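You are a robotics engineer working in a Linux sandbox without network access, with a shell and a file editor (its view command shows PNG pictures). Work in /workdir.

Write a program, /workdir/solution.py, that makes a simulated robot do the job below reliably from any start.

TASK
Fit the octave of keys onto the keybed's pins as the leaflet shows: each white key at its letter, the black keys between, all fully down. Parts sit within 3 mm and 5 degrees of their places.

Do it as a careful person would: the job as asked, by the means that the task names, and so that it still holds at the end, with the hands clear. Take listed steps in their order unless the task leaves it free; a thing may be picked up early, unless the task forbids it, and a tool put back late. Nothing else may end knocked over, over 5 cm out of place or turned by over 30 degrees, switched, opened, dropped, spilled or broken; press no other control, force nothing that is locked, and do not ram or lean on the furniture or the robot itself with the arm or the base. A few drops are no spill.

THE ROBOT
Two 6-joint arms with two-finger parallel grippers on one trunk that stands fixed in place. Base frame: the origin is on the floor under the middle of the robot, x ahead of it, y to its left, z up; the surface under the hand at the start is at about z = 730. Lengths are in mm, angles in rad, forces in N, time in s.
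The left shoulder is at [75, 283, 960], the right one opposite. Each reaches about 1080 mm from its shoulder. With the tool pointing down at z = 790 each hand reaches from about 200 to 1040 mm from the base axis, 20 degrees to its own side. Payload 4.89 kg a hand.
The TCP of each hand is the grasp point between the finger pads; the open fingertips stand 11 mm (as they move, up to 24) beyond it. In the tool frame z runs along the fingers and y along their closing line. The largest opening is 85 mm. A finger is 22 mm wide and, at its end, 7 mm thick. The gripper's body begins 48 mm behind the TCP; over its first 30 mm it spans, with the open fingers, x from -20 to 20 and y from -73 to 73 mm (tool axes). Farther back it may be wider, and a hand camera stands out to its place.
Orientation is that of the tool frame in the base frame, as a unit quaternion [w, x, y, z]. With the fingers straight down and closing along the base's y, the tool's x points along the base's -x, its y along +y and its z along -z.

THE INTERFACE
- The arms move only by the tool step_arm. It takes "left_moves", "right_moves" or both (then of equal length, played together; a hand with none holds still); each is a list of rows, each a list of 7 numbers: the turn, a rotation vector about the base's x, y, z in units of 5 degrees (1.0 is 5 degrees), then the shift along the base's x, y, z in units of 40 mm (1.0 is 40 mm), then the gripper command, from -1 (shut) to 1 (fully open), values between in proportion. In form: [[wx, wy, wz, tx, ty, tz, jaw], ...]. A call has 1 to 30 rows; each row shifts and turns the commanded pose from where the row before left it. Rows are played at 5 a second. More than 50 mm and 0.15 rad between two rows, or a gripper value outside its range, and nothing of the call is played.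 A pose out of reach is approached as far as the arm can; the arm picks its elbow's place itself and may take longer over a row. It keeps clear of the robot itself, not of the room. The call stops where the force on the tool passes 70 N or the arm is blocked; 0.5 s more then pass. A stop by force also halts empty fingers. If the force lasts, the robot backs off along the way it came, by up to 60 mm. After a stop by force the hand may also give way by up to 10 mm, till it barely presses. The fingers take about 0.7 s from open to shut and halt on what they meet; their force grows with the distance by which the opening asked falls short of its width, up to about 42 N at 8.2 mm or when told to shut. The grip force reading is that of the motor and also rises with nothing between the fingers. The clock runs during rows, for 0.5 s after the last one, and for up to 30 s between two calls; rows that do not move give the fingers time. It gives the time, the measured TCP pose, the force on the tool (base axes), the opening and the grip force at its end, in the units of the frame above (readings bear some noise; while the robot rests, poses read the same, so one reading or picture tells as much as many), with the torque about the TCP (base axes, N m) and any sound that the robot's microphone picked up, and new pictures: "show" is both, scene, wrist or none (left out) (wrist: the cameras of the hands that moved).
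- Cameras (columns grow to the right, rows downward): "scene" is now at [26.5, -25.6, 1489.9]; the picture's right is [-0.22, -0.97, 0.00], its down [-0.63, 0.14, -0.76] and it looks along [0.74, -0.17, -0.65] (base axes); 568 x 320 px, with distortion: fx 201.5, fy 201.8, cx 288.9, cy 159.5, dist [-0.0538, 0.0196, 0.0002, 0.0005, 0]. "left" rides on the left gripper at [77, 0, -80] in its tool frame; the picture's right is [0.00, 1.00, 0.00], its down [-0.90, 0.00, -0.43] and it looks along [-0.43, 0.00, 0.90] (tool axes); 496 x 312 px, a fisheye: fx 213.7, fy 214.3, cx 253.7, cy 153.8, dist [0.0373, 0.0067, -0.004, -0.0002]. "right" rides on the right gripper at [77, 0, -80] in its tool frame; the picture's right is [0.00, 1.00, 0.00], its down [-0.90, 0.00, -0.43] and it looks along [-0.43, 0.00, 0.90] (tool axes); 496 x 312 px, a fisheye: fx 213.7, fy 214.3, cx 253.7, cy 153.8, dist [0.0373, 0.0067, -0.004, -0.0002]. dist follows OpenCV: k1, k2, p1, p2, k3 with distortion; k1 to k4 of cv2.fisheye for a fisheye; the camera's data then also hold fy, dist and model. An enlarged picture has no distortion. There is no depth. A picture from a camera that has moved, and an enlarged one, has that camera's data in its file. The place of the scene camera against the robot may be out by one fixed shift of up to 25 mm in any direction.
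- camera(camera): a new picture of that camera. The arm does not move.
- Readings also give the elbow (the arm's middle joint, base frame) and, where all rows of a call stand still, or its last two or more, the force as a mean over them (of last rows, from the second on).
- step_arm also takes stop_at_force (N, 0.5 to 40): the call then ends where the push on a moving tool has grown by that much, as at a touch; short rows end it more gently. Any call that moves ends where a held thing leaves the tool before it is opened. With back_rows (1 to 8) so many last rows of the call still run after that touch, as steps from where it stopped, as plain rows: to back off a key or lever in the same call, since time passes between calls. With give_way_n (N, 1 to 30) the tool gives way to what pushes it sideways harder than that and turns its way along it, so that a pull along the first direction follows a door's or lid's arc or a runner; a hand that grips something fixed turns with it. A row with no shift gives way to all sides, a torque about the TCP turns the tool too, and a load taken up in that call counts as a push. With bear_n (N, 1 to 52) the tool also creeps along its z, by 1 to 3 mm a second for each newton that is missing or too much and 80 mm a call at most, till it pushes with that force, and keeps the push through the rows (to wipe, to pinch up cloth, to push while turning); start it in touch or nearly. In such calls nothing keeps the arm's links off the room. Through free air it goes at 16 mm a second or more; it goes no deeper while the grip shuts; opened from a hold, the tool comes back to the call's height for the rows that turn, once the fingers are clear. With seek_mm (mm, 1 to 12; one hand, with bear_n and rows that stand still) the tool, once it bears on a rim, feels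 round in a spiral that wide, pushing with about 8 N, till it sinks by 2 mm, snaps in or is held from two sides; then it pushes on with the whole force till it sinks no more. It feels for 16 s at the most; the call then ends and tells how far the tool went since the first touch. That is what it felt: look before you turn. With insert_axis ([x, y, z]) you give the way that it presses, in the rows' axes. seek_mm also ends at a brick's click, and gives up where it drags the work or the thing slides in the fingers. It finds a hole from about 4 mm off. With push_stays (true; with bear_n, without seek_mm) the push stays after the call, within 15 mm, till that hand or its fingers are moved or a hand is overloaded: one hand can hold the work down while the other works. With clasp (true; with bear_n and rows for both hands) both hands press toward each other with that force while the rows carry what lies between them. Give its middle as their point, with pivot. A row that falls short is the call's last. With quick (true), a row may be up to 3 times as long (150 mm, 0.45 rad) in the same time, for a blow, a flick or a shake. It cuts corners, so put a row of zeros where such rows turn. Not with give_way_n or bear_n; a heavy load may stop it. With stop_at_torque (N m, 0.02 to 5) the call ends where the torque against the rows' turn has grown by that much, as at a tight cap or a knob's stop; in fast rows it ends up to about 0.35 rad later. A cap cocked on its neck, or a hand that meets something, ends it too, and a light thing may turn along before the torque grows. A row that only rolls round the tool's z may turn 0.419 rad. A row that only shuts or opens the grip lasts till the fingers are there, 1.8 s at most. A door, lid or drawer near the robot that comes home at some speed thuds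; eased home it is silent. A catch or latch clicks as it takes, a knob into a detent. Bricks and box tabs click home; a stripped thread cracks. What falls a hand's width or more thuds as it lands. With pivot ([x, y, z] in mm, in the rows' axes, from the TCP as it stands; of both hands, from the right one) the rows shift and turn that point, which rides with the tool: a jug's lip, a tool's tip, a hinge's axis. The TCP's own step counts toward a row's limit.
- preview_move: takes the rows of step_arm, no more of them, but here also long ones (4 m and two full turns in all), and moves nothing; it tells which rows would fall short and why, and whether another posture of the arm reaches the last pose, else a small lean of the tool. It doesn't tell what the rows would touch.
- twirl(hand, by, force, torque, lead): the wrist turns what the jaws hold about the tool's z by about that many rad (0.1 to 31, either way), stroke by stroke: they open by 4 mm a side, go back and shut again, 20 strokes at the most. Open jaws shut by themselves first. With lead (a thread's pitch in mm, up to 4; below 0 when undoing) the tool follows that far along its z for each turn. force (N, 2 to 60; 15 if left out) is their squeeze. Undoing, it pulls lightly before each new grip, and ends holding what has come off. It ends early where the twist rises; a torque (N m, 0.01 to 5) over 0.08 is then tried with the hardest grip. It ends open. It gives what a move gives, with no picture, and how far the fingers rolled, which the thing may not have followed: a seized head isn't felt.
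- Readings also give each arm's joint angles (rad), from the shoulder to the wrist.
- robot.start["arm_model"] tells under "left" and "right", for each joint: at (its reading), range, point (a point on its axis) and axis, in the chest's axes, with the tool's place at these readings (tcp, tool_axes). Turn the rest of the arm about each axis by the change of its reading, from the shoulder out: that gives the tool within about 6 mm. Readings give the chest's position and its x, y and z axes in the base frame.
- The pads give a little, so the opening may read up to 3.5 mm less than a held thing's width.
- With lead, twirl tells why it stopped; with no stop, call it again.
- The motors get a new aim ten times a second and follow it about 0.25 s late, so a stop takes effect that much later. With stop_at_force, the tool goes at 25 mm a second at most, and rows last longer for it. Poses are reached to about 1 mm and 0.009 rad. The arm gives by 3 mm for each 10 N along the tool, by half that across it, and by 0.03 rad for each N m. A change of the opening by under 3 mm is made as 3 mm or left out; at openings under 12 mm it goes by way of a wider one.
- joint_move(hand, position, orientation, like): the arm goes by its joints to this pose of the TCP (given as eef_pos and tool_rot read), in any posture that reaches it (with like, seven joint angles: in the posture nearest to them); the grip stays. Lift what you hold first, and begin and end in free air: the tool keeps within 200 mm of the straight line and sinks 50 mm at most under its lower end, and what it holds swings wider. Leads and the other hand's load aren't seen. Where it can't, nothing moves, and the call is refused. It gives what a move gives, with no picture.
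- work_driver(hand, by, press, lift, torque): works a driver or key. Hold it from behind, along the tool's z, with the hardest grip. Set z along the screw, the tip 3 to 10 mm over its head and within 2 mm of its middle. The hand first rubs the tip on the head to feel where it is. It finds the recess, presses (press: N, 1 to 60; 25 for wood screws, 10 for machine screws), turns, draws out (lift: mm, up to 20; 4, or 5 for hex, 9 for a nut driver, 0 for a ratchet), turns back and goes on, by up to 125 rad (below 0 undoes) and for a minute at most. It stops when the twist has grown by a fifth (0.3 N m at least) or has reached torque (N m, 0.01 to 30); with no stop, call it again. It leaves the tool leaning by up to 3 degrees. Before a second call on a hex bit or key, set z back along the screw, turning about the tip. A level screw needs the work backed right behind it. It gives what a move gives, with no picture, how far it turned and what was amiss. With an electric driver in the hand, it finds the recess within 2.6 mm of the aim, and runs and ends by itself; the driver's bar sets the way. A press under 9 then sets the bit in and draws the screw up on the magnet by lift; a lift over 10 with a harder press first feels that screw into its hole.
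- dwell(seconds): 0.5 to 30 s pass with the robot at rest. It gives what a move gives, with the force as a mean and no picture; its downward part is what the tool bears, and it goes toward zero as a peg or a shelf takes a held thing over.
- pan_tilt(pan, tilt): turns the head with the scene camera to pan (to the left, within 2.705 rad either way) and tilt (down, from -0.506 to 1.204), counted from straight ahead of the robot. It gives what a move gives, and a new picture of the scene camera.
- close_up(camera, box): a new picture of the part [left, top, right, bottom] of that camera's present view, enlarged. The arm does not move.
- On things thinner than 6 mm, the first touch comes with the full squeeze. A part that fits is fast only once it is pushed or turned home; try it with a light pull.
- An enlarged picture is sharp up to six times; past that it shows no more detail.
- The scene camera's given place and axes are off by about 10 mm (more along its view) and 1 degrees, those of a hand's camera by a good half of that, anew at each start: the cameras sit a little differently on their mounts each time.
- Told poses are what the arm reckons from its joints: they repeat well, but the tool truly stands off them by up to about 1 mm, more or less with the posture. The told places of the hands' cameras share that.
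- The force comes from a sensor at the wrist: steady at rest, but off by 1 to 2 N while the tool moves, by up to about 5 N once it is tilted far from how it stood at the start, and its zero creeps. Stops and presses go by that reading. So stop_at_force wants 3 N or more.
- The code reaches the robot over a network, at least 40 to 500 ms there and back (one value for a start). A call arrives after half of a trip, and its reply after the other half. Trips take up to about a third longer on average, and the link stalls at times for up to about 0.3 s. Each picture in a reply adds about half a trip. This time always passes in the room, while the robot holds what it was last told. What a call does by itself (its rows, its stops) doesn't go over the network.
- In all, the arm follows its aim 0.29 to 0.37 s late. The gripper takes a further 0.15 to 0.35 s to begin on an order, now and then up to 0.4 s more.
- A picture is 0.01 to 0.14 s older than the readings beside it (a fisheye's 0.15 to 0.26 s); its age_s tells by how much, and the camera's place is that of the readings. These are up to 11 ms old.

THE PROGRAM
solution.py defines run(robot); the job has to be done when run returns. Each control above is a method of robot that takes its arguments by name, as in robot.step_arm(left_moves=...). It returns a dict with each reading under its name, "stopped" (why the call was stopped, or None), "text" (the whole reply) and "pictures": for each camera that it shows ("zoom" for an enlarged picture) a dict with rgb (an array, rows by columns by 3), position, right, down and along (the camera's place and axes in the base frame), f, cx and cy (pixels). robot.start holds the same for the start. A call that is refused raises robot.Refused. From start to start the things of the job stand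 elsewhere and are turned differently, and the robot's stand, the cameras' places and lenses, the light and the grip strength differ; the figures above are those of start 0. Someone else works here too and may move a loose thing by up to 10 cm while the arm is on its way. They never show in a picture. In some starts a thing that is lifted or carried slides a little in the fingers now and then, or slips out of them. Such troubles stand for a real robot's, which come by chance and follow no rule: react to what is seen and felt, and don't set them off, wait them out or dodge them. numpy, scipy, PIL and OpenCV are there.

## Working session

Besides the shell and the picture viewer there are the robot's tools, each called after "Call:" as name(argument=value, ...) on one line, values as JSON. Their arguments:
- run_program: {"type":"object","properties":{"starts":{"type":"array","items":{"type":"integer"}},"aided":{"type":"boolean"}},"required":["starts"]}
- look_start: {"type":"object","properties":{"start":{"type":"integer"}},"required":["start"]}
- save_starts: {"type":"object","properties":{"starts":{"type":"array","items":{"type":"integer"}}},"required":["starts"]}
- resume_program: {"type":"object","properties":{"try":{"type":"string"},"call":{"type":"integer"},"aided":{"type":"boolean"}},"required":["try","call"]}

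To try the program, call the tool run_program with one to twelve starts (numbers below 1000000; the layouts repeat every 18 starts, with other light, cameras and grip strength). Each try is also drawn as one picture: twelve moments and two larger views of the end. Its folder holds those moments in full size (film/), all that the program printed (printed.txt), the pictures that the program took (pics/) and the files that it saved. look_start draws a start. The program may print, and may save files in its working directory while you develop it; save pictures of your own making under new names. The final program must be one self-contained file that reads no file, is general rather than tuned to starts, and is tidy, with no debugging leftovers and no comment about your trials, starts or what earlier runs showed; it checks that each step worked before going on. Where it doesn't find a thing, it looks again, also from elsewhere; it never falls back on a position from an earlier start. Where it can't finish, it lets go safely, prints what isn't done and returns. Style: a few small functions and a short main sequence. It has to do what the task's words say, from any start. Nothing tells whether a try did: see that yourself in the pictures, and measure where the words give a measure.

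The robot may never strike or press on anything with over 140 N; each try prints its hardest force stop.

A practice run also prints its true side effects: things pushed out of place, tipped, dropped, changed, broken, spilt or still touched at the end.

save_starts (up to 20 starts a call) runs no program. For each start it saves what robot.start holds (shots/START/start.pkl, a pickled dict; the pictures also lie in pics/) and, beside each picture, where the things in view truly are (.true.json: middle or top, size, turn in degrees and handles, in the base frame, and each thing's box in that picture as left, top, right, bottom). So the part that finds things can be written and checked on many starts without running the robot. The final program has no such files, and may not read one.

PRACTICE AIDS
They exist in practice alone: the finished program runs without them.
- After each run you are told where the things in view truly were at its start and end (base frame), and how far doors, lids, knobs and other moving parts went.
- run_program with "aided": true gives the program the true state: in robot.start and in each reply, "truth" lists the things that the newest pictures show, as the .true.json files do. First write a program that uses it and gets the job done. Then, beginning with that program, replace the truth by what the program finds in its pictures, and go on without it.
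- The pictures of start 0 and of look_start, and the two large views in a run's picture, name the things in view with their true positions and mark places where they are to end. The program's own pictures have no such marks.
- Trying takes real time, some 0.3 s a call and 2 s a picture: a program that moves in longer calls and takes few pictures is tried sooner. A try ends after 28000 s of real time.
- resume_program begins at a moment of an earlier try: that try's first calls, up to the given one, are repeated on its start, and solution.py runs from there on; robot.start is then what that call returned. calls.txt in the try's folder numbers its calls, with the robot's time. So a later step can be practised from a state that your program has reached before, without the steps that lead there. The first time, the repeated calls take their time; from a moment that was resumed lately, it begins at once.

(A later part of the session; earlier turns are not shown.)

```bash
cd /workdir; cat dev/p3_vis.py dev/p4_find.py
```

```text
# ---------------------------------------------------------------- pictures

class Shot:
    """An enlarged picture of a hand camera, with a map of each colour that is sought and of its edges."""

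    def __init__(self, arm):
        picture = arm.robot.close_up(camera=arm.side, box=[110, 0, 390, 280])["pictures"]["zoom"]
        self.arm, self.tool, self.fingers = arm, arm.tool, arm.fingers()
        self.f, self.middle = picture["f"], np.array([picture["cx"], picture["cy"]])
        self.image = cv2.GaussianBlur(picture["rgb"].astype(np.float32), (0, 0), 0.8) + 15
        red, green, blue = cv2.split(np.log(self.image))
        self.maps = {"white": blue, "black": -np.maximum(red, green), "red": red - green}
        down, right = np.gradient(self.image, axis=(0, 1)) / cv2.GaussianBlur(self.image, (0, 0), 5)
        squares = ((right + 1j * down) ** 2).mean(2)
        self.edges = squares / (abs(squares) + (2 * FAINTEST_EDGE) ** 2)   # the gradient's direction, doubled
        self.blurs = {}

    def camera(self, mount=None):
        return self.tool @ (self.arm.mount if mount is None else mount)

    def pixels(self, points, mount=None):
        seen = carried(inverse(self.camera(mount)), points)
        return self.f * seen[..., :2] / np.maximum(seen[..., 2:], 5) + self.middle

    def clear_of(self, cover):
        """A mask of the pixels that neither the fingers nor these convex solids cover."""
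        mask = np.ones(self.edges.shape, np.float32)
        for solid in [*self.fingers, *cover]:
            cv2.fillConvexPoly(mask, cv2.convexHull(np.int32(self.pixels(solid) * 8)), 0, shift=3)
        return mask

    def shows(self, points, cover=()):
        return sampled(self.clear_of(cover), self.pixels(points)) > 0.5

    def plan_view(self, colour, frame, half, grain, cover=()):
        """The map on the xy plane of a frame (rows along x), NaN where it is hidden or out of view."""
        steps = np.arange(-half, half + grain / 2, grain)
        points = np.stack(np.meshgrid(steps, steps, [0.0], indexing="ij"), -1)[:, :, 0]
        return sampled(np.where(self.clear_of(cover), self.maps[colour], np.nan), self.pixels(carried(frame, points)))

    def aim_point(self, height):
        """Where the middle of the picture meets the level at that height."""
        camera = self.camera()
        ray = camera[:3, :3] @ (*(np.array(self.edges.shape[::-1]) / 2 - self.middle), self.f)
        return camera[:3, 3] + ray * (height - camera[2, 3]) / ray[2]

    def without_edges_of(self, solids):
        """A copy in which the edges of the fingers and of these solids are blanked out."""
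        outline, mask = Outline(self, np.eye(4), solids), cv2.erode(self.clear_of(()), np.ones((5, 5)))
        for pixel, half in zip(self.pixels(outline.points) + 0.5, 5 * outline.scale * outline.along):
            cv2.line(mask, np.int32(pixel - half), np.int32(pixel + half), 0, 3)
        blanked = copy(self)
        blanked.edges, blanked.blurs = self.edges * mask, {}
        return blanked

    def blurred_edges(self, blur):
        if blur not in self.blurs:
            self.blurs[blur] = np.pad(gaussian_filter(self.edges, blur)[1:-1, 1:-1] * max(1, blur / 1.5), 1)
        return self.blurs[blur]



FAINTEST_EDGE = 0.012   # relative change of brightness per pixel


def sampled(image, pixels, order=1, outside=np.nan):
    return map_coordinates(image, (pixels[..., 1], pixels[..., 0]), order=order, cval=outside)


def unit(vectors):
    return vectors / np.maximum(np.linalg.norm(vectors, axis=-1, keepdims=True), 1e-9)


def planes_of(solid):
    return np.unique(ConvexHull(solid).equations.round(5), axis=0)


def pierces(planes, eye, points, margin):
    """Whether the lines from the eye to the points meet a convex solid that is grown by the margin."""
    start, end = (places @ planes[:, :3].T + planes[:, 3] - margin for places in (eye, points))
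    crossing = start / np.where(start == end, 1e-9, start - end)
    entry, leaving = np.where(start > 0, crossing, 0).max(1), np.where(end > 0, crossing, 1).min(1)
    return (entry <= leaving) & ~((start > 0) & (end > 0)).any(1)


def edges_of(solid, eye):
    """Points on the edges of a convex solid that face the eye: rows of place, direction and outward normal."""
    planes = planes_of(solid)
    touching = abs(solid @ planes[:, :3].T + planes[:, 3]) < 0.01
    rows = [np.zeros((0, 9))]
    for i, j in combinations(range(len(solid)), 2):
        normals, length = planes[touching[i] & touching[j], :3], np.linalg.norm(solid[j] - solid[i])
        if len(normals) != 2 or length < 6:
            continue
        points = solid[i] + np.linspace(2 / length, 1 - 2 / length, int(3 + length / 9))[:, None] * (solid[j] - solid[i])
        widths = unit(eye - points) @ normals.T * np.ptp(solid @ normals[::-1].T, axis=0)   # of the two faces, as seen
        crease = (widths.min(1) > 1) & (normals[0] @ normals[1] < 0.9)
        shown = points[(widths.max(1) > 0) & ((widths.min(1) <= 0) | crease)]
        rows.append(np.c_[shown, np.tile(np.r_[unit(solid[j] - solid[i]), normals.sum(0)], (len(shown), 1))])
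    return np.vstack(rows)


class Outline:
    """The edges of a model (convex solids) that one picture shows, if the model is near a given pose."""

    def __init__(self, shot, frame, solids, cover=()):
        eye = (inverse(frame) @ shot.camera())[:3, 3]
        planes = [planes_of(solid) for solid in solids]
        rows = [edges_of(solid, eye) for solid in solids]
        owner = np.repeat(np.arange(len(solids)), [len(part) for part in rows])
        rows = np.vstack(rows)
        shown = shot.shows(carried(frame, rows[:, :3]))
        for number, solid in enumerate(planes + [planes_of(carried(inverse(frame), solid)) for solid in cover]):
            shown &= (owner == number) | ~pierces(solid, eye, rows[:, :3], 0.7)
        self.shot, self.points, self.outward = shot, rows[shown, :3], rows[shown, 6:]
        self.scale = shot.f / np.linalg.norm(self.points - eye, axis=1)[:, None]   # pixels per mm
        self.along = unit(np.subtract(*(shot.pixels(carried(frame, self.points + k * rows[shown, 3:6])) for k in (1, 0))))
        self.across = self.along[:, ::-1] * (1, -1)
        x, y = self.outward[:, 0], self.outward[:, 1]
        self.sides = np.array([x, -x, y, -y]) > 0.5
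        self.sides &= np.array([abs(rows[shown, 3]) < 0.9] * 2 + [abs(rows[shown, 3]) > 0.9] * 2)
        self.weights = np.interp(self.outward @ frame[2, :3], (-0.7, 0, 0.5), (0.4, 0.6, 1))   # edges low down lie in shadow
        self.sides = self.sides * self.weights

    def support(self, frames, blur):
        """How well the picture's edges bear out each of many poses (about 0 to 1)."""
        edges = self.shot.blurred_edges(blur)
        seen = np.tensordot(np.float32(inverse(self.shot.camera()) @ frames)[:, :3], np.float32(np.c_[self.points, np.ones(len(self.points))]), (2, 1))
        columns, rows = (np.clip(self.shot.f * seen[:, k] / seen[:, 2] + self.shot.middle[k] + 0.5, 0, len(edges) - 1).astype(int) for k in (0, 1))
        weights = 0.25 / (self.sides.sum(1) + 2) @ self.sides
        return (edges[rows, columns] @ np.complex64(weights * (self.across @ (1, -1j)) ** 2)).real

    def seek(self, frame, reach, colour=None):
        """Find the edge within about reach mm of each point, in the whole picture or in one colour's map."""
        channels = [np.exp(self.shot.maps[colour])] if colour else cv2.split(self.shot.image)
        steps = np.linspace(-1, 1, 33)
        pixels, span = self.shot.pixels(carried(frame, self.points)), np.maximum(2 * reach * self.scale, 4)
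        lines = pixels[:, None] + (steps * span)[..., None] * self.across[:, None]
        profiles = np.mean([[sampled(channel, lines + k * (self.along * self.scale)[:, None]) for channel in channels]
                            for k in (-0.8, 0, 0.8)], 0)
        profiles /= profiles.mean(2, keepdims=True)
        slope = np.nan_to_num(np.sqrt((gaussian_filter1d(profiles, 1.2, order=1, mode="nearest") ** 2).mean(0))) * 16 / span
        peaks = (slope[:, 1:-1] >= slope[:, :-2]) & (slope[:, 1:-1] > slope[:, 2:]) & (slope[:, 1:-1] > FAINTEST_EDGE)
        best = 1 + np.argmax(np.sqrt(slope[:, 1:-1]) * peaks / (1 + (2 * steps[1:-1]) ** 2), axis=1)
        before, top, after = (slope[np.arange(len(best)), best + k] for k in (-1, 0, 1))
        offset = steps[best] + (after - before) / (4 * top - 2 * before - 2 * after + 1e-9) / 16
        self.found = pixels + np.where(peaks.any(1), offset, np.nan)[:, None] * span * self.across

    def misses(self, frame, mount=None):
        """How far (mm) the points lie from the edges found, 10 where there is none."""
        gaps = (self.shot.pixels(carried(frame, self.points), mount) - self.found) * self.across / self.scale
        return np.nan_to_num(gaps.sum(1), nan=10.0)


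def agreement(outlines, frame):
    """The share of the points that lie on edges, on that of the model's four sides where it is least."""
    close = np.concatenate([1 / (1 + (outline.misses(frame) / 1.3) ** 4) for outline in outlines])
    weights = np.hstack([np.vstack([outline.weights, outline.sides]) for outline in outlines])
    return ((weights @ close + (0, 1, 1, 1, 1)) / (weights.sum(1) + 1)).min()


def nudge(values):
    """Small poses from three shifts (mm) and three turns (degrees) each."""
    values = np.asarray(values, float)
    frames = np.tile(np.eye(4), values.shape[:-1] + (1, 1))
    frames[..., :3, :3], frames[..., :3, 3] = Rotation.from_rotvec(values[..., 3:] * DEG).as_matrix(), values[..., :3]
    return frames


def departure(frame, other):
    """The nudge that leads from one pose to the other."""
    change = inverse(frame) @ other
    return np.r_[change[:3, 3], turn_of(change) / DEG]


def close_to(frame, other):
    return (abs(departure(frame, other)) < 2).all()


def searched(outlines, prior, leeway):
    """The pose with most support, of those that depart from the prior by about the leeway (a nudge)."""
    draw = np.random.default_rng(0).standard_normal
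    kept, step = np.zeros((1, 6)), 1.0
    for blur in (3, 2, 1.2, 0.6, 0.6):
        tries = np.vstack([kept, np.resize(kept, (400, 6)) + step * draw((400, 6))])
        support = np.mean([outline.support(prior @ nudge(tries * leeway), blur) for outline in outlines], 0)
        kept, step = np.vstack([tries[np.argsort(0.01 * (tries ** 2).sum(1) - support)[:20]], np.zeros(6)]), step / 2.2
    return prior @ nudge(kept[0] * leeway)


def adjusted(outlines, frame, prior, leeway, softness, mount_leeway=None):
    """The pose near prior that suits the edges found best. With mount_leeway it also corrects the camera's mount."""
    arm = outlines[0].shot.arm
    values, spread = departure(prior, frame), np.array(leeway, float)
    if mount_leeway:
        values, spread = np.r_[values, departure(NOMINAL_MOUNT, arm.mount)], np.r_[spread, mount_leeway]

    def errors(values):
        mount = NOMINAL_MOUNT @ nudge(values[6:]) if mount_leeway else None
        return np.concatenate([outline.misses(prior @ nudge(values[:6]), mount) for outline in outlines])

    stiffness = (0.7 / spread) ** 2
    slopes = np.array([errors(values + step) - errors(values) for step in 0.01 * np.eye(len(values))]) / 0.01
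    for _ in range(8):
        miss = errors(values)
        weighted = slopes * np.concatenate([outline.weights for outline in outlines]) / (1 + (miss / softness) ** 2) ** 2
        values = values - np.linalg.solve(weighted @ slopes.T + np.diag(stiffness), weighted @ miss + stiffness * values)
    if mount_leeway:
        arm.mount = NOMINAL_MOUNT @ nudge(values[6:])
    return prior @ nudge(values[:6])


def fitted(shots, prior, solids, leeway, cover=()):
    """Fit a model to pictures. Gives its pose and how well it agrees with them (0 to 1)."""
    frame = searched([Outline(shot, prior, solids, cover) for shot in shots], prior, leeway)
    outlines = [Outline(shot, frame, solids, cover) for shot in shots]
    for reach in (1.2, 0.8):
        for outline in outlines:
            outline.seek(frame, reach)
        frame = adjusted(outlines, frame, prior, leeway, reach * 0.7)
    return frame, agreement(outlines, frame)


def pattern(patches, grain, half, heading):
    """A kernel of weighted rectangles (weight, box), turned to the heading; each sums to its weight."""
    size = 2 * int(half / grain) + 1
    kernel = np.zeros((size, size), np.float32)
    for weight, solid in patches:
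        corners = carried(flat(0, 0, 0, heading), solid)[:, 1::-1] / grain + size // 2
        patch = cv2.fillConvexPoly(np.zeros((size, size), np.uint8), cv2.convexHull(np.int32(corners * 16)), 255, cv2.LINE_AA, 4)
        kernel += patch * np.float32(weight / patch.sum())
    return kernel


def likely_places(shot, colour, height, tests, turn, half=250, grain=2.5, cover=()):
    """Poses (score, x, y, heading) where the weakest of several tests (patterns) scores most, best first."""
    x, y, _ = shot.aim_point(height)
    view = shot.plan_view(colour, flat(x, y, height), half, grain, cover)
    seen = np.float32(np.isfinite(view))
    view = np.float32(np.nan_to_num(view - np.nanmedian(view)))
    radius = max(np.linalg.norm(solid[:, :2], axis=1).max() for test in tests for _, solid in test) + grain
    headings = np.arange(0, turn, 4) * DEG
    scores = np.array([np.min([cv2.filter2D(view, -1, pattern(test, grain, radius, heading), borderType=cv2.BORDER_CONSTANT)
                               for test in tests], axis=0) for heading in headings])
    score = scores.max(0) * seen
    rows, columns = np.nonzero((score == maximum_filter(score, int(20 / grain) | 1)) & (score > 0))
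    return sorted(((score[r, c], x + r * grain - half, y + c * grain - half, headings[scores[:, r, c].argmax()])
                   for r, c in zip(rows, columns)), reverse=True)


# ---------------------------------------------------------------- finding things

# Leeways of a fit: along x, y and z in mm, and about them in degrees.
ON_TABLE = (3, 3, 0.7, 0.1, 0.1, 2.5)
IN_HAND = (3, 0.5, 1, 0.2, 0.7, 0.4)
SLID_IN_HAND = (10, 0.5, 3, 0.2, 6, 0.4)
STAYING = (2, 2, 0.5, 0.1, 0.1, 0.7)


def patch(xs, ys):
    return box(xs, ys, (0,))


def bar_tests(length, beyond):
    """Patterns that tell a bar from the table at its sides and past its two ends."""
    cuts = np.linspace(-length / 2, length / 2, 4)
    tests = [[(1, patch(xs, (-4, 4))), (-0.5, patch(xs, (18, 23))), (-0.5, patch(xs, (-18, -23)))] for xs in zip(cuts, cuts[1:])]
    return tests + [[(1, patch((end * (length / 2 - 6), end * length / 2), (-4, 4))),
                     (-1, patch((end * beyond, end * (beyond + 6)), (-4, 4)))] for end in (-1, 1)]


def glyph(letter):
    """A letter as it is printed on the keys, dark on light, at 0.5 mm a pixel."""
    image = cv2.putText(np.zeros((200, 200), np.uint8), letter, (30, 160), cv2.FONT_HERSHEY_DUPLEX, 5, 255, 16)
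    left, top, width, height = cv2.boundingRect(image)
    image = cv2.resize(np.float32(image[top:top + height, left:left + width]), (23, 26), interpolation=cv2.INTER_AREA)
    return -cv2.GaussianBlur(np.pad(image, 4), (0, 0), 1.2)


def read_letter(shot, frame):
    """The letter on the head of a white key near that pose: (match, letter, better pose)."""
    view = shot.plan_view("white", frame @ pose((-54, 0, WHITE_HEIGHT)), 17, 0.5)[::-1, ::-1]
    readings = [(0.0, "", frame)]
    for letter in "CDEFGAB" if np.isfinite(view).mean() > 0.7 else "":
        match = cv2.matchTemplate(np.float32(np.nan_to_num(view)), glyph(letter), cv2.TM_CCOEFF_NORMED)
        shift = (np.array(match.shape) - 1) / 2 - np.unravel_index(match.argmax(), match.shape)
        readings.append((match.max(), letter, frame @ pose((*shift / 2, 0))))
    return max(readings, key=lambda reading: reading[0])


def identified(shot, colour, frame):
    """The key of that colour that stands near the pose, either way round.

    Gives the key, its pose, how well it agrees and by how much that beats the next best reading.
    """
    guesses = [(BLACK, frame), (BLACK, frame @ flat(0, 0, 0, np.pi))]
    if colour == "white":
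        match, letter, frame = max((read_letter(shot, way) for _, way in guesses), key=lambda reading: reading[0])
        guesses = [(key, frame) for key in WHITES if key.name[0] == letter and match > 0.78]
    fits = [(key, *fitted([shot], guess, key.solids, ON_TABLE)) for key, guess in guesses]
    best, second = sorted(fits + [(None, frame, 0.0)] * 2, key=lambda fit: -fit[2])[:2]
    return (*best, best[2] - second[2])


def keys_in(shot):
    """The keys that seem to stand on the table in a picture: (key, pose, certainty from 0 to 1)."""
    for colour, height, least, tests in (("white", WHITE_HEIGHT, 0.1, bar_tests(136, 73)), ("black", 16, 0.4, bar_tests(80, 56))):
        for score, x, y, heading in likely_places(shot, colour, TABLE + height, tests, 180)[:10]:
            if score > least:
                key, place, agrees, lead = identified(shot, colour, flat(x, y, TABLE, heading))
                if agrees > 0.5:
                    side_on = abs(unit((inverse(place) @ shot.camera())[:3, 3])[1]) > 0.2   # shows a black key's sloping front
                    whole = shot.shows(carried(place, np.vstack(key.solids))).all()
                    sure = whole and lead > 0.2 and (side_on and agrees > 0.8 if key is BLACK else agrees > 0.7)
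                    yield key, place, 1.0 if sure else 0.9 * agrees


def felt_tests():
    """Patterns that tell the three felts from what lies between them and past their ends."""
    across = [[(1, patch((felt - 7, felt + 7), (-95, 95))), (-1, patch((gap - 6, gap + 6), (-95, 95)))]
              for felt, gap in ((-38, -17), (-38, -62), (5, -17), (5, 34), (62, 34))]
    return across + [[(weight, patch((felt - 6, felt + 6), (end * y, end * (y + 12))))
                      for felt in (-38, 5) for weight, y in ((0.5, 84), (-0.5, 104))] for end in (-1, 1)]


def keybed_in(shot):
    """The rough pose of the bare keybed in a picture, or None."""
    for score, x, y, heading in likely_places(shot, "red", TABLE + FELT_TOP, felt_tests(), 360, grain=3.5)[:1]:
        if score > 0.12:
            return flat(x, y, TABLE, heading)
    return None


def fitted_keybed(shots, prior, seats, leeway, cover=()):
    """Fit the keybed, with these seats filled, to pictures."""
    solids = [PLATE, *FELTS] + [solid for seat in seats for solid in seat.key.at(seat.place)]
    return fitted(shots, prior, solids, leeway, [*cover, *carried(prior, RAILS)])


def terrain(solids, x, y):
    """A function that tells how high points near (x, y) are above the solids, or else above the table."""
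    heights = np.full((500, 500), TABLE, np.float32)
    for solid in sorted(solids, key=lambda solid: solid[:, 2].max()):
        cv2.fillConvexPoly(heights, cv2.convexHull(np.int32(solid[:, :2] - (x, y) + 250.5)), solid[:, 2].max())
    return lambda points: points[..., 2] - sampled(heights, points[..., :2] - (x, y) + 250, 0, TABLE)


def leads_to(shots, key, x, y, height_of, count=8000):
    """Of many random poses in which the key could rest near (x, y), those that colour and edges bear out best."""
    draw, leads = np.random.default_rng(0), []
    tones = [shot.maps[key.colour] - np.median(shot.maps[key.colour]) for shot in shots]
    coloured = [np.where(shot.clear_of(()), tone > (0.45 if key is BLACK else 0), 0.8) for shot, tone in zip(shots, tones)]
    for heading, roll in product(range(0, 360, 20), range(0, 360, 45)):
        turns = np.c_[draw.uniform(-22, 22, count) + roll, draw.normal(0, 7, count), draw.uniform(-10, 10, count) + heading]
        frames = np.tile(np.eye(4), (count, 1, 1))
        frames[:, :3, :3] = Rotation.from_euler("xyz", turns, degrees=True).as_matrix()
        frames[:, :2, 3] = draw.normal((x, y), 60, (count, 2))
        spines = key.spine() @ frames[:, :3, :3].transpose(0, 2, 1) + frames[:, None, :3, 3]
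        frames[:, 2, 3] = draw.uniform(5, 20, count) - height_of(spines).min(1)
        spines[..., 2] += frames[:, 2:3, 3]
        share = np.mean([sampled(mask, shot.pixels(spines), 0, 0.6) for mask, shot in zip(coloured, shots)], (0, 2))
        kept = np.argsort(-share)[:count // 8]
        typical = flat(x, y, TABLE + 20, heading * DEG) @ rolled(roll / 90)
        support = np.mean([Outline(shot, typical, key.solids).support(frames[kept], 3) for shot in shots], 0) * share[kept] ** 3
        leads += [(support[i], frames[kept[i]]) for i in np.argsort(-support)[:3]]
    return [frame for _, frame in sorted(leads, key=lambda lead: -lead[0])[:30]]


def letter_merit(shots, key, place):
    """A gain if the key's letter is seen where this pose puts it, a loss if it should be and is not."""
    readings = [read_letter(shot, place) for shot in shots
                if key is not BLACK and unit((inverse(place) @ shot.camera())[:3, 3])[2] > 0.35]
    return max((0.4 * (match * (letter == key.name[0]) - 0.55) for match, letter, _ in readings), default=0.0)


def lying_key_in(shots, key, x, y, known):
    """The likeliest pose of a key that lies anyhow near (x, y), on or among known solids, and its merit."""
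    height_of, middle = terrain(known, x, y), pose(key.spine().mean(0))

    def ranked(places, leeway):
        fits = [fitted(shots, place @ middle, key.at(inverse(middle)), leeway) for place in places]
        fits = [(frame @ inverse(middle), agrees) for frame, agrees in fits]
        fits = [(place, agrees + letter_merit(shots, key, place)) for place, agrees in fits
                if height_of(carried(place, key.spine())).min() > 0]
        return sorted(fits, key=lambda fit: -fit[1])

    fits = ranked(leads_to([shot.without_edges_of(known) for shot in shots], key, x, y, height_of), (8, 3, 4, 15, 4, 3))
    ways = [middle @ flat(0, 0, 0, flip) @ rolled(face) @ inverse(middle) for flip in (0, np.pi) for face in range(4)]
    fits = ranked([place @ way for place, _ in fits[:3] for way in ways], (5, 4, 4, 8, 3, 3))
    for _ in range(2):
        fits = ranked([place for place, _ in fits[:10]], (2, 2, 2, 5, 2, 2))
    return fits[0] if fits else (None, 0.0)


def in_place(shots, bed, seat, seats):
    """Whether pictures of the keybed show the right key in this seat, the right way round."""
    key, seated = seat.key, bed @ seat.place
    cover = [solid for other in seats if other is not seat for solid in other.key.at(bed @ other.place)]
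    (place, agrees), (_, reversed_agrees) = (fitted(shots, seated @ flat(0, 0, 0, flip), key.solids, STAYING, cover) for flip in (0, np.pi))
    trace("check", seat=seat.name, off=departure(seated, place), agrees=agrees, rev=reversed_agrees, letter=letter_merit(shots, key, seated))
    return close_to(seated, place) and agrees > 0.5 and (agrees > reversed_agrees if key is BLACK else letter_merit(shots, key, seated) > 0)
```

```bash
cd /workdir; cat dev/p5_bench.py dev/p6_job.py
```

```text
# ---------------------------------------------------------------- the bench

class Bench:
    """Both arms and what is known of the keybed, the loose keys and the filled seats."""

    def __init__(self, robot):
        self.arms = [Arm(robot, side) for side in ("left", "right")]
        self.working = self.arms[0]
        self.bed, self.loose, self.filled = None, [], []

    def other(self, arm):
        return self.arms[arm is self.arms[0]]

    def take(self, arm):
        """Work with this arm, once the other one is out of its way."""
        self.other(arm).park()
        self.working = arm
        return arm

    def look(self, x, y, distance=290, heading=0.0, tilt=10, arm=None):
        arm = self.take(arm or self.arms[int(y < 0)])
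        target = np.array([x, y, TABLE + FELT_TOP])
        tool = flat(*target, heading) @ pointing_down(tilt * DEG)
        tool = pose(target - carried(tool @ arm.mount, (0, -0.15 * distance, distance))) @ tool
        arm.travel(arm.pulled_in(tool), opening=None if arm.grip else 85)
        return Shot(arm)

    def forget(self, place):
        self.loose = [(key, at) for key, at in self.loose if apart(at, place) > 10]

    def note(self, key, place):
        self.forget(place)
        self.loose = [(other, at) for other, at in self.loose if other is not key or key is BLACK] + [(key, place)]

    def missing(self):
        """The kinds of key of which too few are known to fill the empty seats."""
        needed, known = [seat.key for seat in SEATS if seat not in self.filled], [key for key, _ in self.loose]
        return [key for key in (*WHITES, BLACK) if known.count(key) < needed.count(key)]

    def on_keybed(self, place):
        return bool((abs(carried(inverse(self.bed), place[:3, 3])) < PLATE.max(0))[:2].all())

    def solids(self, without=None):
        """All that is known to stand on the table, but for the pins and the loose key at one place."""
        keys = [(seat.key, self.bed @ seat.place) for seat in self.filled] + self.loose
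        return [*carried(self.bed, [PLATE, *RAILS, *FELTS])] + [solid for key, at in keys if at is not without for solid in key.at(at)]

    def nearest(self, key, goal):
        """The place of the loose key of this kind that is nearest to the goal."""
        places = [at for known, at in self.loose if known is key]
        if not places:
            raise Setback("the key is not to be seen")
        return min(places, key=lambda at: apart(at, goal))


def find_keybed(bench):
    for x, y in product((800, 600), (100, -200, 400)):
        bench.bed = keybed_in(bench.look(x, y, distance=380))
        if bench.bed is not None:
            return
    raise Setback("the keybed is not to be seen")


def calibrate(bench, arm):
    """Measure the camera's mount and the keybed's pose from four views of the felts."""
    x, y = bench.bed[:2, 3]
    heading = np.arctan2(y - arm.base[1], x - arm.base[0]) / 2
    outlines = []
    for distance, turn, tilt in ((220, -75, 0), (280, 0, 0), (220, 75, 0), (200, 0, 20)):
        shot = bench.look(x, y, distance, heading + turn * DEG, tilt, arm)
        bed = keybed_in(shot)
        if bed is None:
            raise Setback("lost sight of the keybed")
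        for leeway in ((5, 5, 12, 1, 1, 2), (3, 3, 6, 1, 1, 1)):
            bed, _ = fitted_keybed([shot], bed, [], leeway)
        outlines.append(Outline(shot, bed, FELTS, carried(bed, RAILS)))
        outlines[-1].seek(bed, 1.5, "red")
    bed = prior = flat(*bed[:2, 3], TABLE, heading_of(bed))
    for softness in (30, 3, 1):
        bed = adjusted(outlines, bed, prior, (30, 30, 0.3, 0.1, 0.1, 10), softness, (10, 10, 15, 1, 1, 1))
    trace("calibrate", agrees=np.array([agreement([outline], bed) for outline in outlines]) * 10, mount=departure(NOMINAL_MOUNT, arm.mount))
    if min(agreement([outline], bed) for outline in outlines) < 0.35:
        raise Setback("the views of the keybed disagree")
    bench.bed = bed


def note_standing(bench, shot):
    """Note the keys that surely stand on the table in a picture. Gives the doubtful ones."""
    seen = [(key, place, certainty) for key, place, certainty in keys_in(shot) if not bench.on_keybed(place)]
    for key, place, certainty in seen:
        if certainty == 1:
            bench.note(key, place)
    return [sighting for sighting in seen if sighting[2] < 1]


def seek_standing(bench, spots):
    """Look at the spots till no key is missing. What may be a key gets a closer look, from the side."""
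    doubts = [doubt for x, y in spots if bench.missing() for doubt in note_standing(bench, bench.look(x, y))]
    for turn in (35 * DEG, -35 * DEG):
        settled = []
        for key, place, _ in sorted(doubts, key=lambda doubt: -doubt[2]):
            new = all(apart(place, at) > 20 for at in settled + [at for _, at in bench.loose])
            if new and len(settled) < 6 and key.colour in [lacking.colour for lacking in bench.missing()]:
                settled.append(place)
                note_standing(bench, bench.look(*place[:2, 3], 220, wrapped(2 * (heading_of(place) + turn)) / 2, 20))


def seek_lying(bench, key, x, y):
    """Look from three sides for a key that lies anyhow near a point; if in doubt, again from closer by."""
    for distance, headings, enough in ((260, (-65, 0, 65), 0.82), (200, (80, 25, -30, -80), 0.62)):
        shots = [bench.look(x, y, distance, heading * DEG, arm=bench.arms[int(y < 0)]) for heading in headings]
        place, merit = lying_key_in(shots, key, x, y, bench.solids())
        trace("lying", shots[-1], x=x, y=y, key=key.name, known=bench.solids(), n=len(shots), merit=merit, place=place)
        if merit > enough:
            return bench.note(key, place)
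        if merit < 0.5:
            break
        x, y = place[:2, 3]


def survey(bench):
    """Look for missing keys that stand: to both sides of the keybed, and then all over the table."""
    middle = bench.bed[1, 3]
    seek_standing(bench, [(x, middle + side * y) for side in (-1, 1) for y, x in ((190, 730), (190, 890), (330, 890), (330, 730))])
    seek_standing(bench, [(x, middle + y) for y in (480, 240, 0, -240, -480) for x in (580, 740, 900)])
    trace("survey", n=len(bench.loose))


# ---------------------------------------------------------------- handling keys

BACK_OF_BENCH = 1030.0   # the leaflet stands beyond this x
FREE_ROW = 530.0         # keys are put down and handed over at this x, in front of the keybed


class Grip:
    """A way for an arm to hold a key: from which face and where along it. tool is a pose in the key's frame."""

    def __init__(self, arm, key, face, x, flip=0.0, tilt=0.0, room=5.0):
        section = next(solid for solid in key.at(rolled(-face)) if solid[:, 0].min() < x - 10 and x + 10 < solid[:, 0].max())
        (_, left, _), (_, right, top) = section.min(0), section.max(0)
        self.arm, self.key, self.face, self.x = arm, key, face, x
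        self.width, self.opening = right - left, right - left + 2 * room
        tips = pose((x, (left + right) / 2, top - key.grip_depth + 11 * abs(np.sin(tilt))))
        self.tool = self.meant = rolled(face) @ tips @ flat(0, 0, 0, flip) @ pointing_down(tilt) @ pose((0, 0, -FINGERTIP))

    def at(self, place, back=0.0):
        """The tool's pose with the key at that place, drawn back from the gripped face."""
        return pose(back * (place @ rolled(self.face))[:3, 2]) @ place @ self.tool

    def reaches(self, place):
        tools = [above(self.at(place), height) for height in (0, CARRY)]
        return all(self.arm.reaches(tool) and (tool @ self.arm.mount)[0, 3] < BACK_OF_BENCH for tool in tools)

    def suits(self, seat):
        return self.face == 0 and self.x == 0 and self.reaches(seat)

    def clearance(self, place, obstacles):
        """How far the open fingertips stay from the table and from solids, given by their planes."""
        sides = self.opening / 2 + np.array([0, 7])
        points = carried(self.at(place), box(np.linspace(-11, 11, 7), [*sides, *-sides], FINGERTIP - np.array([0, 7, 14, 21])))
        return min([points[:, 2].min() - TABLE + 2] + [clearance(points, planes) for planes in obstacles])


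def clearance(points, planes):
    return (points @ planes[:, :3].T + planes[:, 3]).max(1).min()


def grip_places(key):
    return (-32, -16, 0, 16, 32) if key is BLACK else (-58, -45, -32, 0, 16, 32, 45, 58)


def best_grip(bench, key, place, seat):
    """The handiest grip that clears the key's neighbours; if there is one, a grip that takes it to its seat."""
    obstacles = [planes_of(solid) for solid in [*bench.solids(without=place), *carried(bench.bed, PINS)]]
    obstacles = [planes for planes in obstacles if clearance(place[None, :3, 3], planes) < 110]
    options = []
    for arm, x, flip, tilt, room in product(bench.arms, grip_places(key), (0, np.pi), range(-25, 26, 5), (5, 3)):
        grip = Grip(arm, key, upper_face(place), x, flip, tilt * DEG, room)
        if grip.reaches(place):
            tools = [grip.at(place), grip.at(seat)] if grip.suits(seat) else [grip.at(place)]
            effort = abs(tilt) + abs(x) / 4 - 3 * room + 3 * (flip > 0) + 80 * (len(tools) == 1)
            effort += max(arm.posture(tool)[1] / 20 + max((tool @ arm.mount)[0, 3] - 900, 0) / 5 for tool in tools)
            options.append((effort + 30 * max(2 - grip.clearance(place, obstacles), 0), grip))
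    if not options:
        raise Setback("the key is out of reach")
    return min(options, key=lambda option: option[0])[1]


def grasp(grip, place):
    """Move in on the key from its gripped face, shut the fingers and check what they hold."""
    arm = grip.arm
    arm.move(grip.at(place, grip.key.grip_depth + 15), still=0)
    if arm.move(grip.at(place), touch=8):
        raise Setback("the fingers met something")
    arm.move(opening=0, still=7)
    trace("grasp", gap=arm.gap, width=grip.width, off=departure(grip.at(place), arm.tool))
    if abs(arm.gap - grip.width) > 2.5:
        raise Setback("the grip missed the key")
    arm.grip, grip.tool = grip, inverse(place) @ arm.tool


def pick(bench, key, seat):
    """Look from close by at the key of this kind that is nearest the seat, grip it and lift it."""
    place = bench.nearest(key, seat)
    grip = best_grip(bench, key, place, seat)
    trace("plan", key=key.name, arm=grip.arm.side, face=grip.face, x=grip.x, opening=grip.opening, suits=grip.suits(seat))
    bench.take(grip.arm).travel(grip.at(place, CARRY), opening=grip.opening)
    bench.forget(place)
    shot = Shot(grip.arm)
    rested, agrees = fitted([shot], place @ rolled(grip.face), key.at(rolled(-grip.face)), ON_TABLE)
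    trace("hover", shot, key=key.name, prior=place, seen=rested @ rolled(-grip.face), agrees=agrees)
    if agrees < 0.55:
        raise Setback("the key is not where it was")
    grasp(grip, rested @ rolled(-grip.face))
    grip.arm.move(above(grip.arm.aim, CARRY), still=0)
    return grip


def hand_over(bench, grip):
    """Give the key to the other hand, which grips it a quarter turn nearer to its top."""
    giver, face = grip.arm, int(grip.face == 2)
    x = min((x for x in grip_places(grip.key) if abs(x - grip.x) >= 32), key=abs)
    for heading, flip in product((0, 180, 20, 200, -20, 160), (0, np.pi)):
        meeting = flat(FREE_ROW, 0, TABLE + CARRY + 20, heading * DEG) @ rolled(0.5 if grip.face == 3 else -(grip.face + face) / 2)
        new = Grip(bench.other(giver), grip.key, face, x, flip, room=7)
        leaning_apart = giver.sign * grip.at(meeting)[1, 2] < 0
        if leaning_apart and grip.reaches(meeting) and new.reaches(meeting):
            trace("hand over", heading=heading, flip=flip, x=x)
            giver.travel(grip.at(meeting))
            new.arm.travel(new.at(meeting, CARRY), opening=new.opening)
            trace("meeting", Shot(new.arm), key=grip.key.name, prior=meeting, seen=meeting)
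            grasp(new, meeting)
            giver.let_go()
            bench.take(new.arm)
            return new
    raise Setback("the hands can't meet")


def put_down(bench, grip):
    """Lay the held key on a bare spot in front of the keybed."""
    obstacles = [planes_of(solid) for solid in bench.solids()]
    level = pose((0, 0, -np.vstack(grip.key.at(rolled(-grip.face)))[:, 2].min())) @ rolled(-grip.face)
    for y, heading in product((0, -60, 60, -120, 120, -180, 180), (0, np.pi)):
        spot = flat(FREE_ROW, bench.bed[1, 3] + y, TABLE, heading)
        needed = carried(spot, box(range(-75, 76, 10), range(-30, 31, 10), (3,)))
        if grip.reaches(spot @ level) and all(clearance(needed, planes) > 0 for planes in obstacles):
            grip.arm.travel(grip.at(spot @ level, CARRY), still=0)
            grip.arm.move(grip.at(spot @ level, 20), still=0)
            grip.arm.move(grip.at(spot @ level, -3), touch=4)
            return grip.arm.let_go()
    raise Setback("there is no room to put the key down")


def fetch(bench, key, seat):
    """Get hold of the key in a grip that takes it to its seat, by way of the other hand or the table if need be."""
    for _ in range(3):
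        grip = pick(bench, key, seat)
        if grip.suits(seat):
            return grip
        while grip.face:
            grip = hand_over(bench, grip)
        put_down(bench, grip)
        seek_lying(bench, key, *grip.arm.tool[:2, 3])
    raise Setback("no grip takes the key to its seat")


def line_up(bench, grip, seat):
    """Over the seat, measure how the key sits in the fingers and where the keybed is."""
    arm, key = grip.arm, grip.key
    arm.travel(grip.at(bench.bed @ seat, CARRY - FELT_TOP))
    shot = Shot(arm)
    held, agrees = fitted([shot], arm.tool @ inverse(grip.tool), key.solids, IN_HAND)
    if agrees < 0.7:
        held, agrees = fitted([shot], arm.tool @ inverse(grip.tool), key.solids, SLID_IN_HAND)
    bed, sure = fitted_keybed([shot], bench.bed, bench.filled, STAYING, key.at(held))
    trace("seat", shot, key=key.name, prior=arm.tool @ inverse(grip.tool), seen=held, agrees=agrees, bed0=bench.bed, bed=bed, sure=sure, filled=len(bench.filled))
    if agrees < 0.55 or sure < 0.35:
        raise Setback("the key or the keybed is not as expected")
    grip.tool = inverse(held) @ arm.tool
    return bed @ seat


def insert(bench, grip, seat):
    """Lower the held key onto its pins, as far as the fingers fit between its neighbours, and let go."""
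    white = grip.key.colour == "white"
    for _ in range(3):
        seated = line_up(bench, grip, seat)
        aim = seated @ pose((-0.5, -0.3 if white else 0, 0))   # spares the back rail and the neighbour
        grip.arm.move(grip.at(aim, WHITE_HEIGHT + 4))
        touched = grip.arm.move(grip.at(aim, grip.key.grip_depth + 1 if white else 2), touch=7)
        trace("down", touched=touched, off=departure(aim, grip.arm.tool @ inverse(grip.tool)))
        if not touched:
            grip.arm.let_go()
            return seated
        grip.arm.move(above(grip.arm.aim, 20), still=0)
    raise Setback("the key would not go onto its pins")


def press(grip, seated):
    """Press the key down with the shut fingers, and feel that its top is where it should be."""
    arm, on_top = grip.arm, above(seated @ grip.meant, grip.key.grip_depth)
    arm.move(above(on_top, 18), opening=0, still=6)
    arm.move(above(on_top, -5), touch=10)
    proud = (arm.tool - on_top)[2, 3]
    trace("press", proud=proud)
    arm.move(above(arm.aim, 25), still=0)
    if not -3 < proud < 1.5:
        raise Setback("the key is not fully down")


# ---------------------------------------------------------------- the job

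def prepare(bench):
    find_keybed(bench)
    for arm in bench.arms:
        calibrate(bench, arm)
    survey(bench)


def fill(bench, seat):
    seated = bench.bed @ seat.place
    if not close_to(seated, bench.nearest(seat.key, seated)):
        grip = fetch(bench, seat.key, seated)
        press(grip, insert(bench, grip, seat.place))
    bench.forget(seated)
    bench.filled.append(seat)


def inspect(bench):
    """Look at the finished octave from two sides. A seat that doesn't look right counts as empty again."""
    x, y = bench.bed[:2, 3]
    shots = [bench.look(x, y, 200, wrapped(2 * (heading_of(bench.bed) + turn * DEG)) / 2) for turn in (-45, 45)]
    bed, _ = fitted_keybed(shots, bench.bed, SEATS, STAYING)
    trace("end", shots[-1], bed0=bench.bed, bed=bed)
    bench.filled = [seat for seat in SEATS if in_place(shots, bed, seat, SEATS)]
    if len(bench.filled) < len(SEATS):
        raise Setback("a key does not sit as it should")


def free_hands(bench):
    """Draw back the hands that hold no key, and lay down a key that is still held."""
    for arm in bench.arms:
        if not arm.grip or abs(arm.gap - arm.grip.width) > 4:
            if arm.grip or arm is bench.working or arm.aim[2, 3] < TABLE + 200:
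                arm.let_go()
    for arm in bench.arms:
        if arm.grip:
            put_down(bench, bench.take(arm).grip)


def recover(bench):
    """After a setback: free the hands and find again what is missing, first where the hand was."""
    free_hands(bench)
    x, y, _ = carried(bench.working.tool, (0, 0, FINGERTIP))
    for key in bench.missing() if bench.bed is not None else ():
        seek_lying(bench, key, x, y)
    if bench.missing():
        seek_standing(bench, [(x, y)])
    if bench.missing():
        raise SystemExit


def done(bench, name, step, *arguments):
    """Try a step a few times, recovering in between. Tells whether it worked."""
    for attempt in range(7):
        try:
            if attempt:
                recover(bench)
            step(bench, *arguments)
            return True
        except Setback as why:
            print(f"{name}: {why}")
            trace("setback", why=str(why), gap=bench.working.gap, at=bench.working.tool[:3, 3])
    return False


def run(robot):
    bench = Bench(robot)
    if done(bench, "finding the parts", prepare):
        if all(done(bench, seat.name, fill, seat) for seat in SEATS):
            try:
                inspect(bench)
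            except Setback as why:
                print(why)
    for arm in bench.arms:
        arm.park()
```

```bash
cd /workdir; cat dev/debug_tail.py dev/drop_tail.py dev/drill_tail.py dev/build.sh dev/off.py dev/v1.py dev/v2.py dev/truth.py
```

```text
import pickle
LOG=[]; _shot=Shot.__init__; _run=run
class _Spy:
    def __init__(s,r): s._r=r; s.start=r.start; s.Refused=r.Refused; s.clock=0
    def close_up(s,**k):
        out=s._r.close_up(**k); s.truth=out.get('truth'); s.pic=out['pictures']['zoom']; return out
    def step_arm(s,**k):
        out=s._r.step_arm(**k); s.clock=out.get('clock',0); s.last=out
        if out['stopped'] and 'stop_at_force' not in k: print('   STOPPED',out['stopped'])
        if out.get('sound') or out.get('sounds'): print('   SOUND',out.get('sound'),out.get('sounds'))
        return out
    def __getattr__(s,n): return getattr(s._r,n)
def _init(self,arm,*a,**k):
    _shot(self,arm,*a,**k); self.e=dict(name='look',side=arm.side,tool=arm.tool.copy(),gap=arm.gap,pic=arm.robot.pic,mount=arm.mount.copy(),clock=arm.robot.clock,truth=arm.robot.truth); LOG.append(self.e); self.i=len(LOG)-1
Shot.__init__=_init
def _fmt(v):
    if isinstance(v,(float,np.floating)): return '%.2f'%v
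    if isinstance(v,np.ndarray): return '['+' '.join('%.1f'%x for x in v.ravel())+']'
    return str(v)
def trace(name,shot=None,**k):
    if shot is not None: shot.e.update(k,name=name)
    k=dict(k); k.pop('known',0)
    if k.get('place') is not None: P=k['place']; k['place']=np.r_[P[:3,3],heading_of(P@rolled(upper_face(P)))/DEG,upper_face(P),np.degrees(np.arccos((P@rolled(upper_face(P)))[2,2]))]
    if 'prior' in k: k['seen']=departure(k.pop('prior'),k['seen'])
    if 'bed0' in k: k['bed']=departure(k.pop('bed0'),k['bed'])
    open('trace.txt','a').write('%4.0f %s%s %s\n'%(SPY.clock,name,'' if shot is None else '#%d'%shot.i,' '.join('%s=%s'%(a,_fmt(b)) for a,b in k.items())))
def run(robot):
    global SPY
    SPY=_Spy(robot)
    try: _run(SPY)
    except SystemExit: print('gave up')
    finally: pickle.dump(LOG,open('log.pkl','wb'))

def drop(bench,grip,goal,frac,rng):
    arm=grip.arm; aims=[arm.aim]+list(arm.path(arm.aim,goal,35.0)); n=max(1,int(round(frac*(len(aims)-1))))
    aims=aims[:n+2]; aims+=[aims[-1]]*3
    rows=[[*turn_of(b@inverse(a))/(5*DEG),*(b-a)[:3,3]/40,-1 if i<n-1 else (grip.width+8)/42.5-1] for i,(a,b) in enumerate(zip(aims,aims[1:]))]
    for first in range(0,len(rows),30):
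        arm.read(arm.robot.step_arm(**{arm.side+'_moves':np.array(rows[first:first+30]).tolist()}))
    arm.aim=arm.tool; arm.opening=grip.width+8; arm.move(still=4); arm.grip=None

_line_up=line_up; _dropped=set(); _rng=None
def line_up(bench,grip,seat):
    global _rng
    if _rng is None: _rng=np.random.default_rng(int(bench.bed[0,3]*1000))
    n=len(bench.filled)
    if n not in _dropped:
        _dropped.add(n)
        if _rng.random()<P_DROP:
            drop(bench,grip,grip.at(bench.bed@seat,CARRY-FELT_TOP),_rng.uniform(0,1),_rng); raise Setback('(drill drop)')
    return _line_up(bench,grip,seat)
_print=print
def print(*a,**k):
    if 'drill' not in str(a): _print(*a,**k)
#!/bin/bash
# build.sh [debug]
cd /workdir
if [ "$1" = debug ]; then cat dev/p[0-9]_*.py dev/debug_tail.py > solution.py
else cat dev/p[0-9]_*.py | grep -v '^ *trace(' > solution.py; fi
python3 -m py_compile solution.py && rm -rf __pycache__; wc -l solution.py
import sys,pickle,glob,types,time; sys.path.insert(0,'/workdir/dev')
import numpy as np,cv2
np.set_printoptions(precision=2,suppress=True,linewidth=200)
exec(''.join(open(f).read() for f in sorted(glob.glob('/workdir/dev/p[0-9]_*.py'))))
from truth import layout
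class FakeRobot:
    start=pickle.load(open('/workdir/shots/0/start.pkl','rb'))
    def close_up(self,**k): return {'pictures':{'zoom':self.pic}}
def load(path):
    rb=FakeRobot(); arms={s:Arm(rb,s) for s in ('left','right')}; out=[]
    for e in pickle.load(open(path,'rb')):
        a=arms[e['side']]; a.tool=e['tool']; a.gap=e['gap']; rb.pic=e['pic']; s=Shot(a); s.e=e; s.name=e.get('name'); out.append(s)
    return arms,out
def bgr(s): return s.e['pic']['rgb'][:,:,::-1].copy()
def draw(im,s,frame,solids,cover=(),M=None):
    o=Outline(s,frame,solids,cover); o.seek(frame,.8)
    for p,m in zip(s.pixels(carried(frame,o.points)),o.misses(frame)):
        if M is not None: p=M@(*p,1)
        cv2.circle(im,tuple(np.int32(p*8)),7,(0,255,0) if abs(m)<.9 else (0,0,255) if m==10 else (0,200,255),-1,cv2.LINE_AA,3)
    return im
def sheet(ims,cols,name='/workdir/pics/a.png',sc=1):
    ims=list(ims)+[ims[0]*0]*(-len(ims)%cols)
    m=np.vstack([np.hstack(ims[i:i+cols]) for i in range(0,len(ims),cols)])
    cv2.imwrite(name,cv2.resize(m,None,fx=sc,fy=sc,interpolation=cv2.INTER_AREA))
RUNS=sorted(glob.glob('/workdir/runs/008_start*'))
def num(r): return int(r.rstrip('/').split('start')[-1])
KN={k.name[0] if len(k.name)==1 else 'c':k for k in WHITES}; KN['#']=BLACK
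def crop(s,f,k,size=300,txt=''):
    px=s.pixels(carried(f,np.vstack(k.solids))); c=(px.min(0)+px.max(0))/2; w=np.ptp(px,axis=0).max()+24; z=size/w
    M=np.array([[z,0,size/2-z*c[0]],[0,z,size/2-z*c[1]]]); im=cv2.warpAffine(bgr(s),M,(size,size),flags=cv2.INTER_CUBIC)
    if k.colour=='black': im=np.uint8(255*(im/255.)**.6)
    draw(im,s,f,k.solids,M=M); cv2.putText(im,txt,(3,14),0,.45,(255,0,0),1)
    return im
def loadm(r):
    arms,shots=load(r+'/log.pkl')
    for k,m in pickle.load(open(r+'/mounts.pkl','rb')).items(): arms[k].mount=m
    return arms,shots
def loadrun(r):
    rb=FakeRobot(); out=[]
    for e in pickle.load(open(r+'/log.pkl','rb')):
        a=Arm(rb,e['side']); a.tool=e['tool']; a.gap=e['gap']; a.mount=e['mount']; rb.pic=e['pic']; s=Shot(a); s.e=e; s.name=e['name']; out.append(s)
    return out
KEYS={k.name:k for k in WHITES+[BLACK]}
exec(open('/workdir/dev/off.py').read())
S=loadrun(sys.argv[1]); ims=[]
for i in map(int,sys.argv[2:]):
    s=S[i]; e=s.e; im=bgr(s)
    if 'key' in e:
        k=KEYS[e['key']]; draw(im,s,e['seen'],edges(s,e['seen'],[(k.colour,k.faces)],(),1))
    if 'filled' in e: draw(im,s,e['bed'],edges(s,e['bed'],keybed_layers(SEATS[:e['filled']]),[carried(e['seen'],x) for x in k.solids],1))
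    cv2.putText(im,'%d %s'%(i,e['name']),(3,14),0,.5,(255,255,0),1); ims.append(im)
sheet(ims,3)
exec(open('/workdir/dev/off.py').read())
ims=[]
for a in sys.argv[2:]:
    r,idx=a.split(':'); S=pickle.load(open('/workdir/runs/'+r+'/log.pkl','rb'))
    for i in map(int,idx.split(',')):
        im=S[i]['pic']['rgb'][:,:,::-1].copy(); cv2.putText(im,'%s %d %s'%(r,i%len(S),S[i]['name']),(3,14),0,.5,(255,255,0),1); ims.append(im)
sheet(ims,int(sys.argv[1]),sc=min(1,3/int(sys.argv[1])))
import json,numpy as np
def layout(s):
    seen={}
    for c in ['scene','left','right']:
        for t in json.load(open(f'/workdir/shots/{s%18}/pics/000_{c}.true.json'))['things']:
            if 'key' in t['name'] and 'size' in t and 'leaflet' not in t['name']:
                n={'keybed':'bed','low c piano key':'C','high c piano key':'c','black piano key':'#'}.get(t['name']) or t['name'][6].upper()
                seen[(n,tuple(t['centre']))]=(n,t['centre'][0],t['centre'][1],np.radians(t['yaw']+90))
    return list(seen.values())
```

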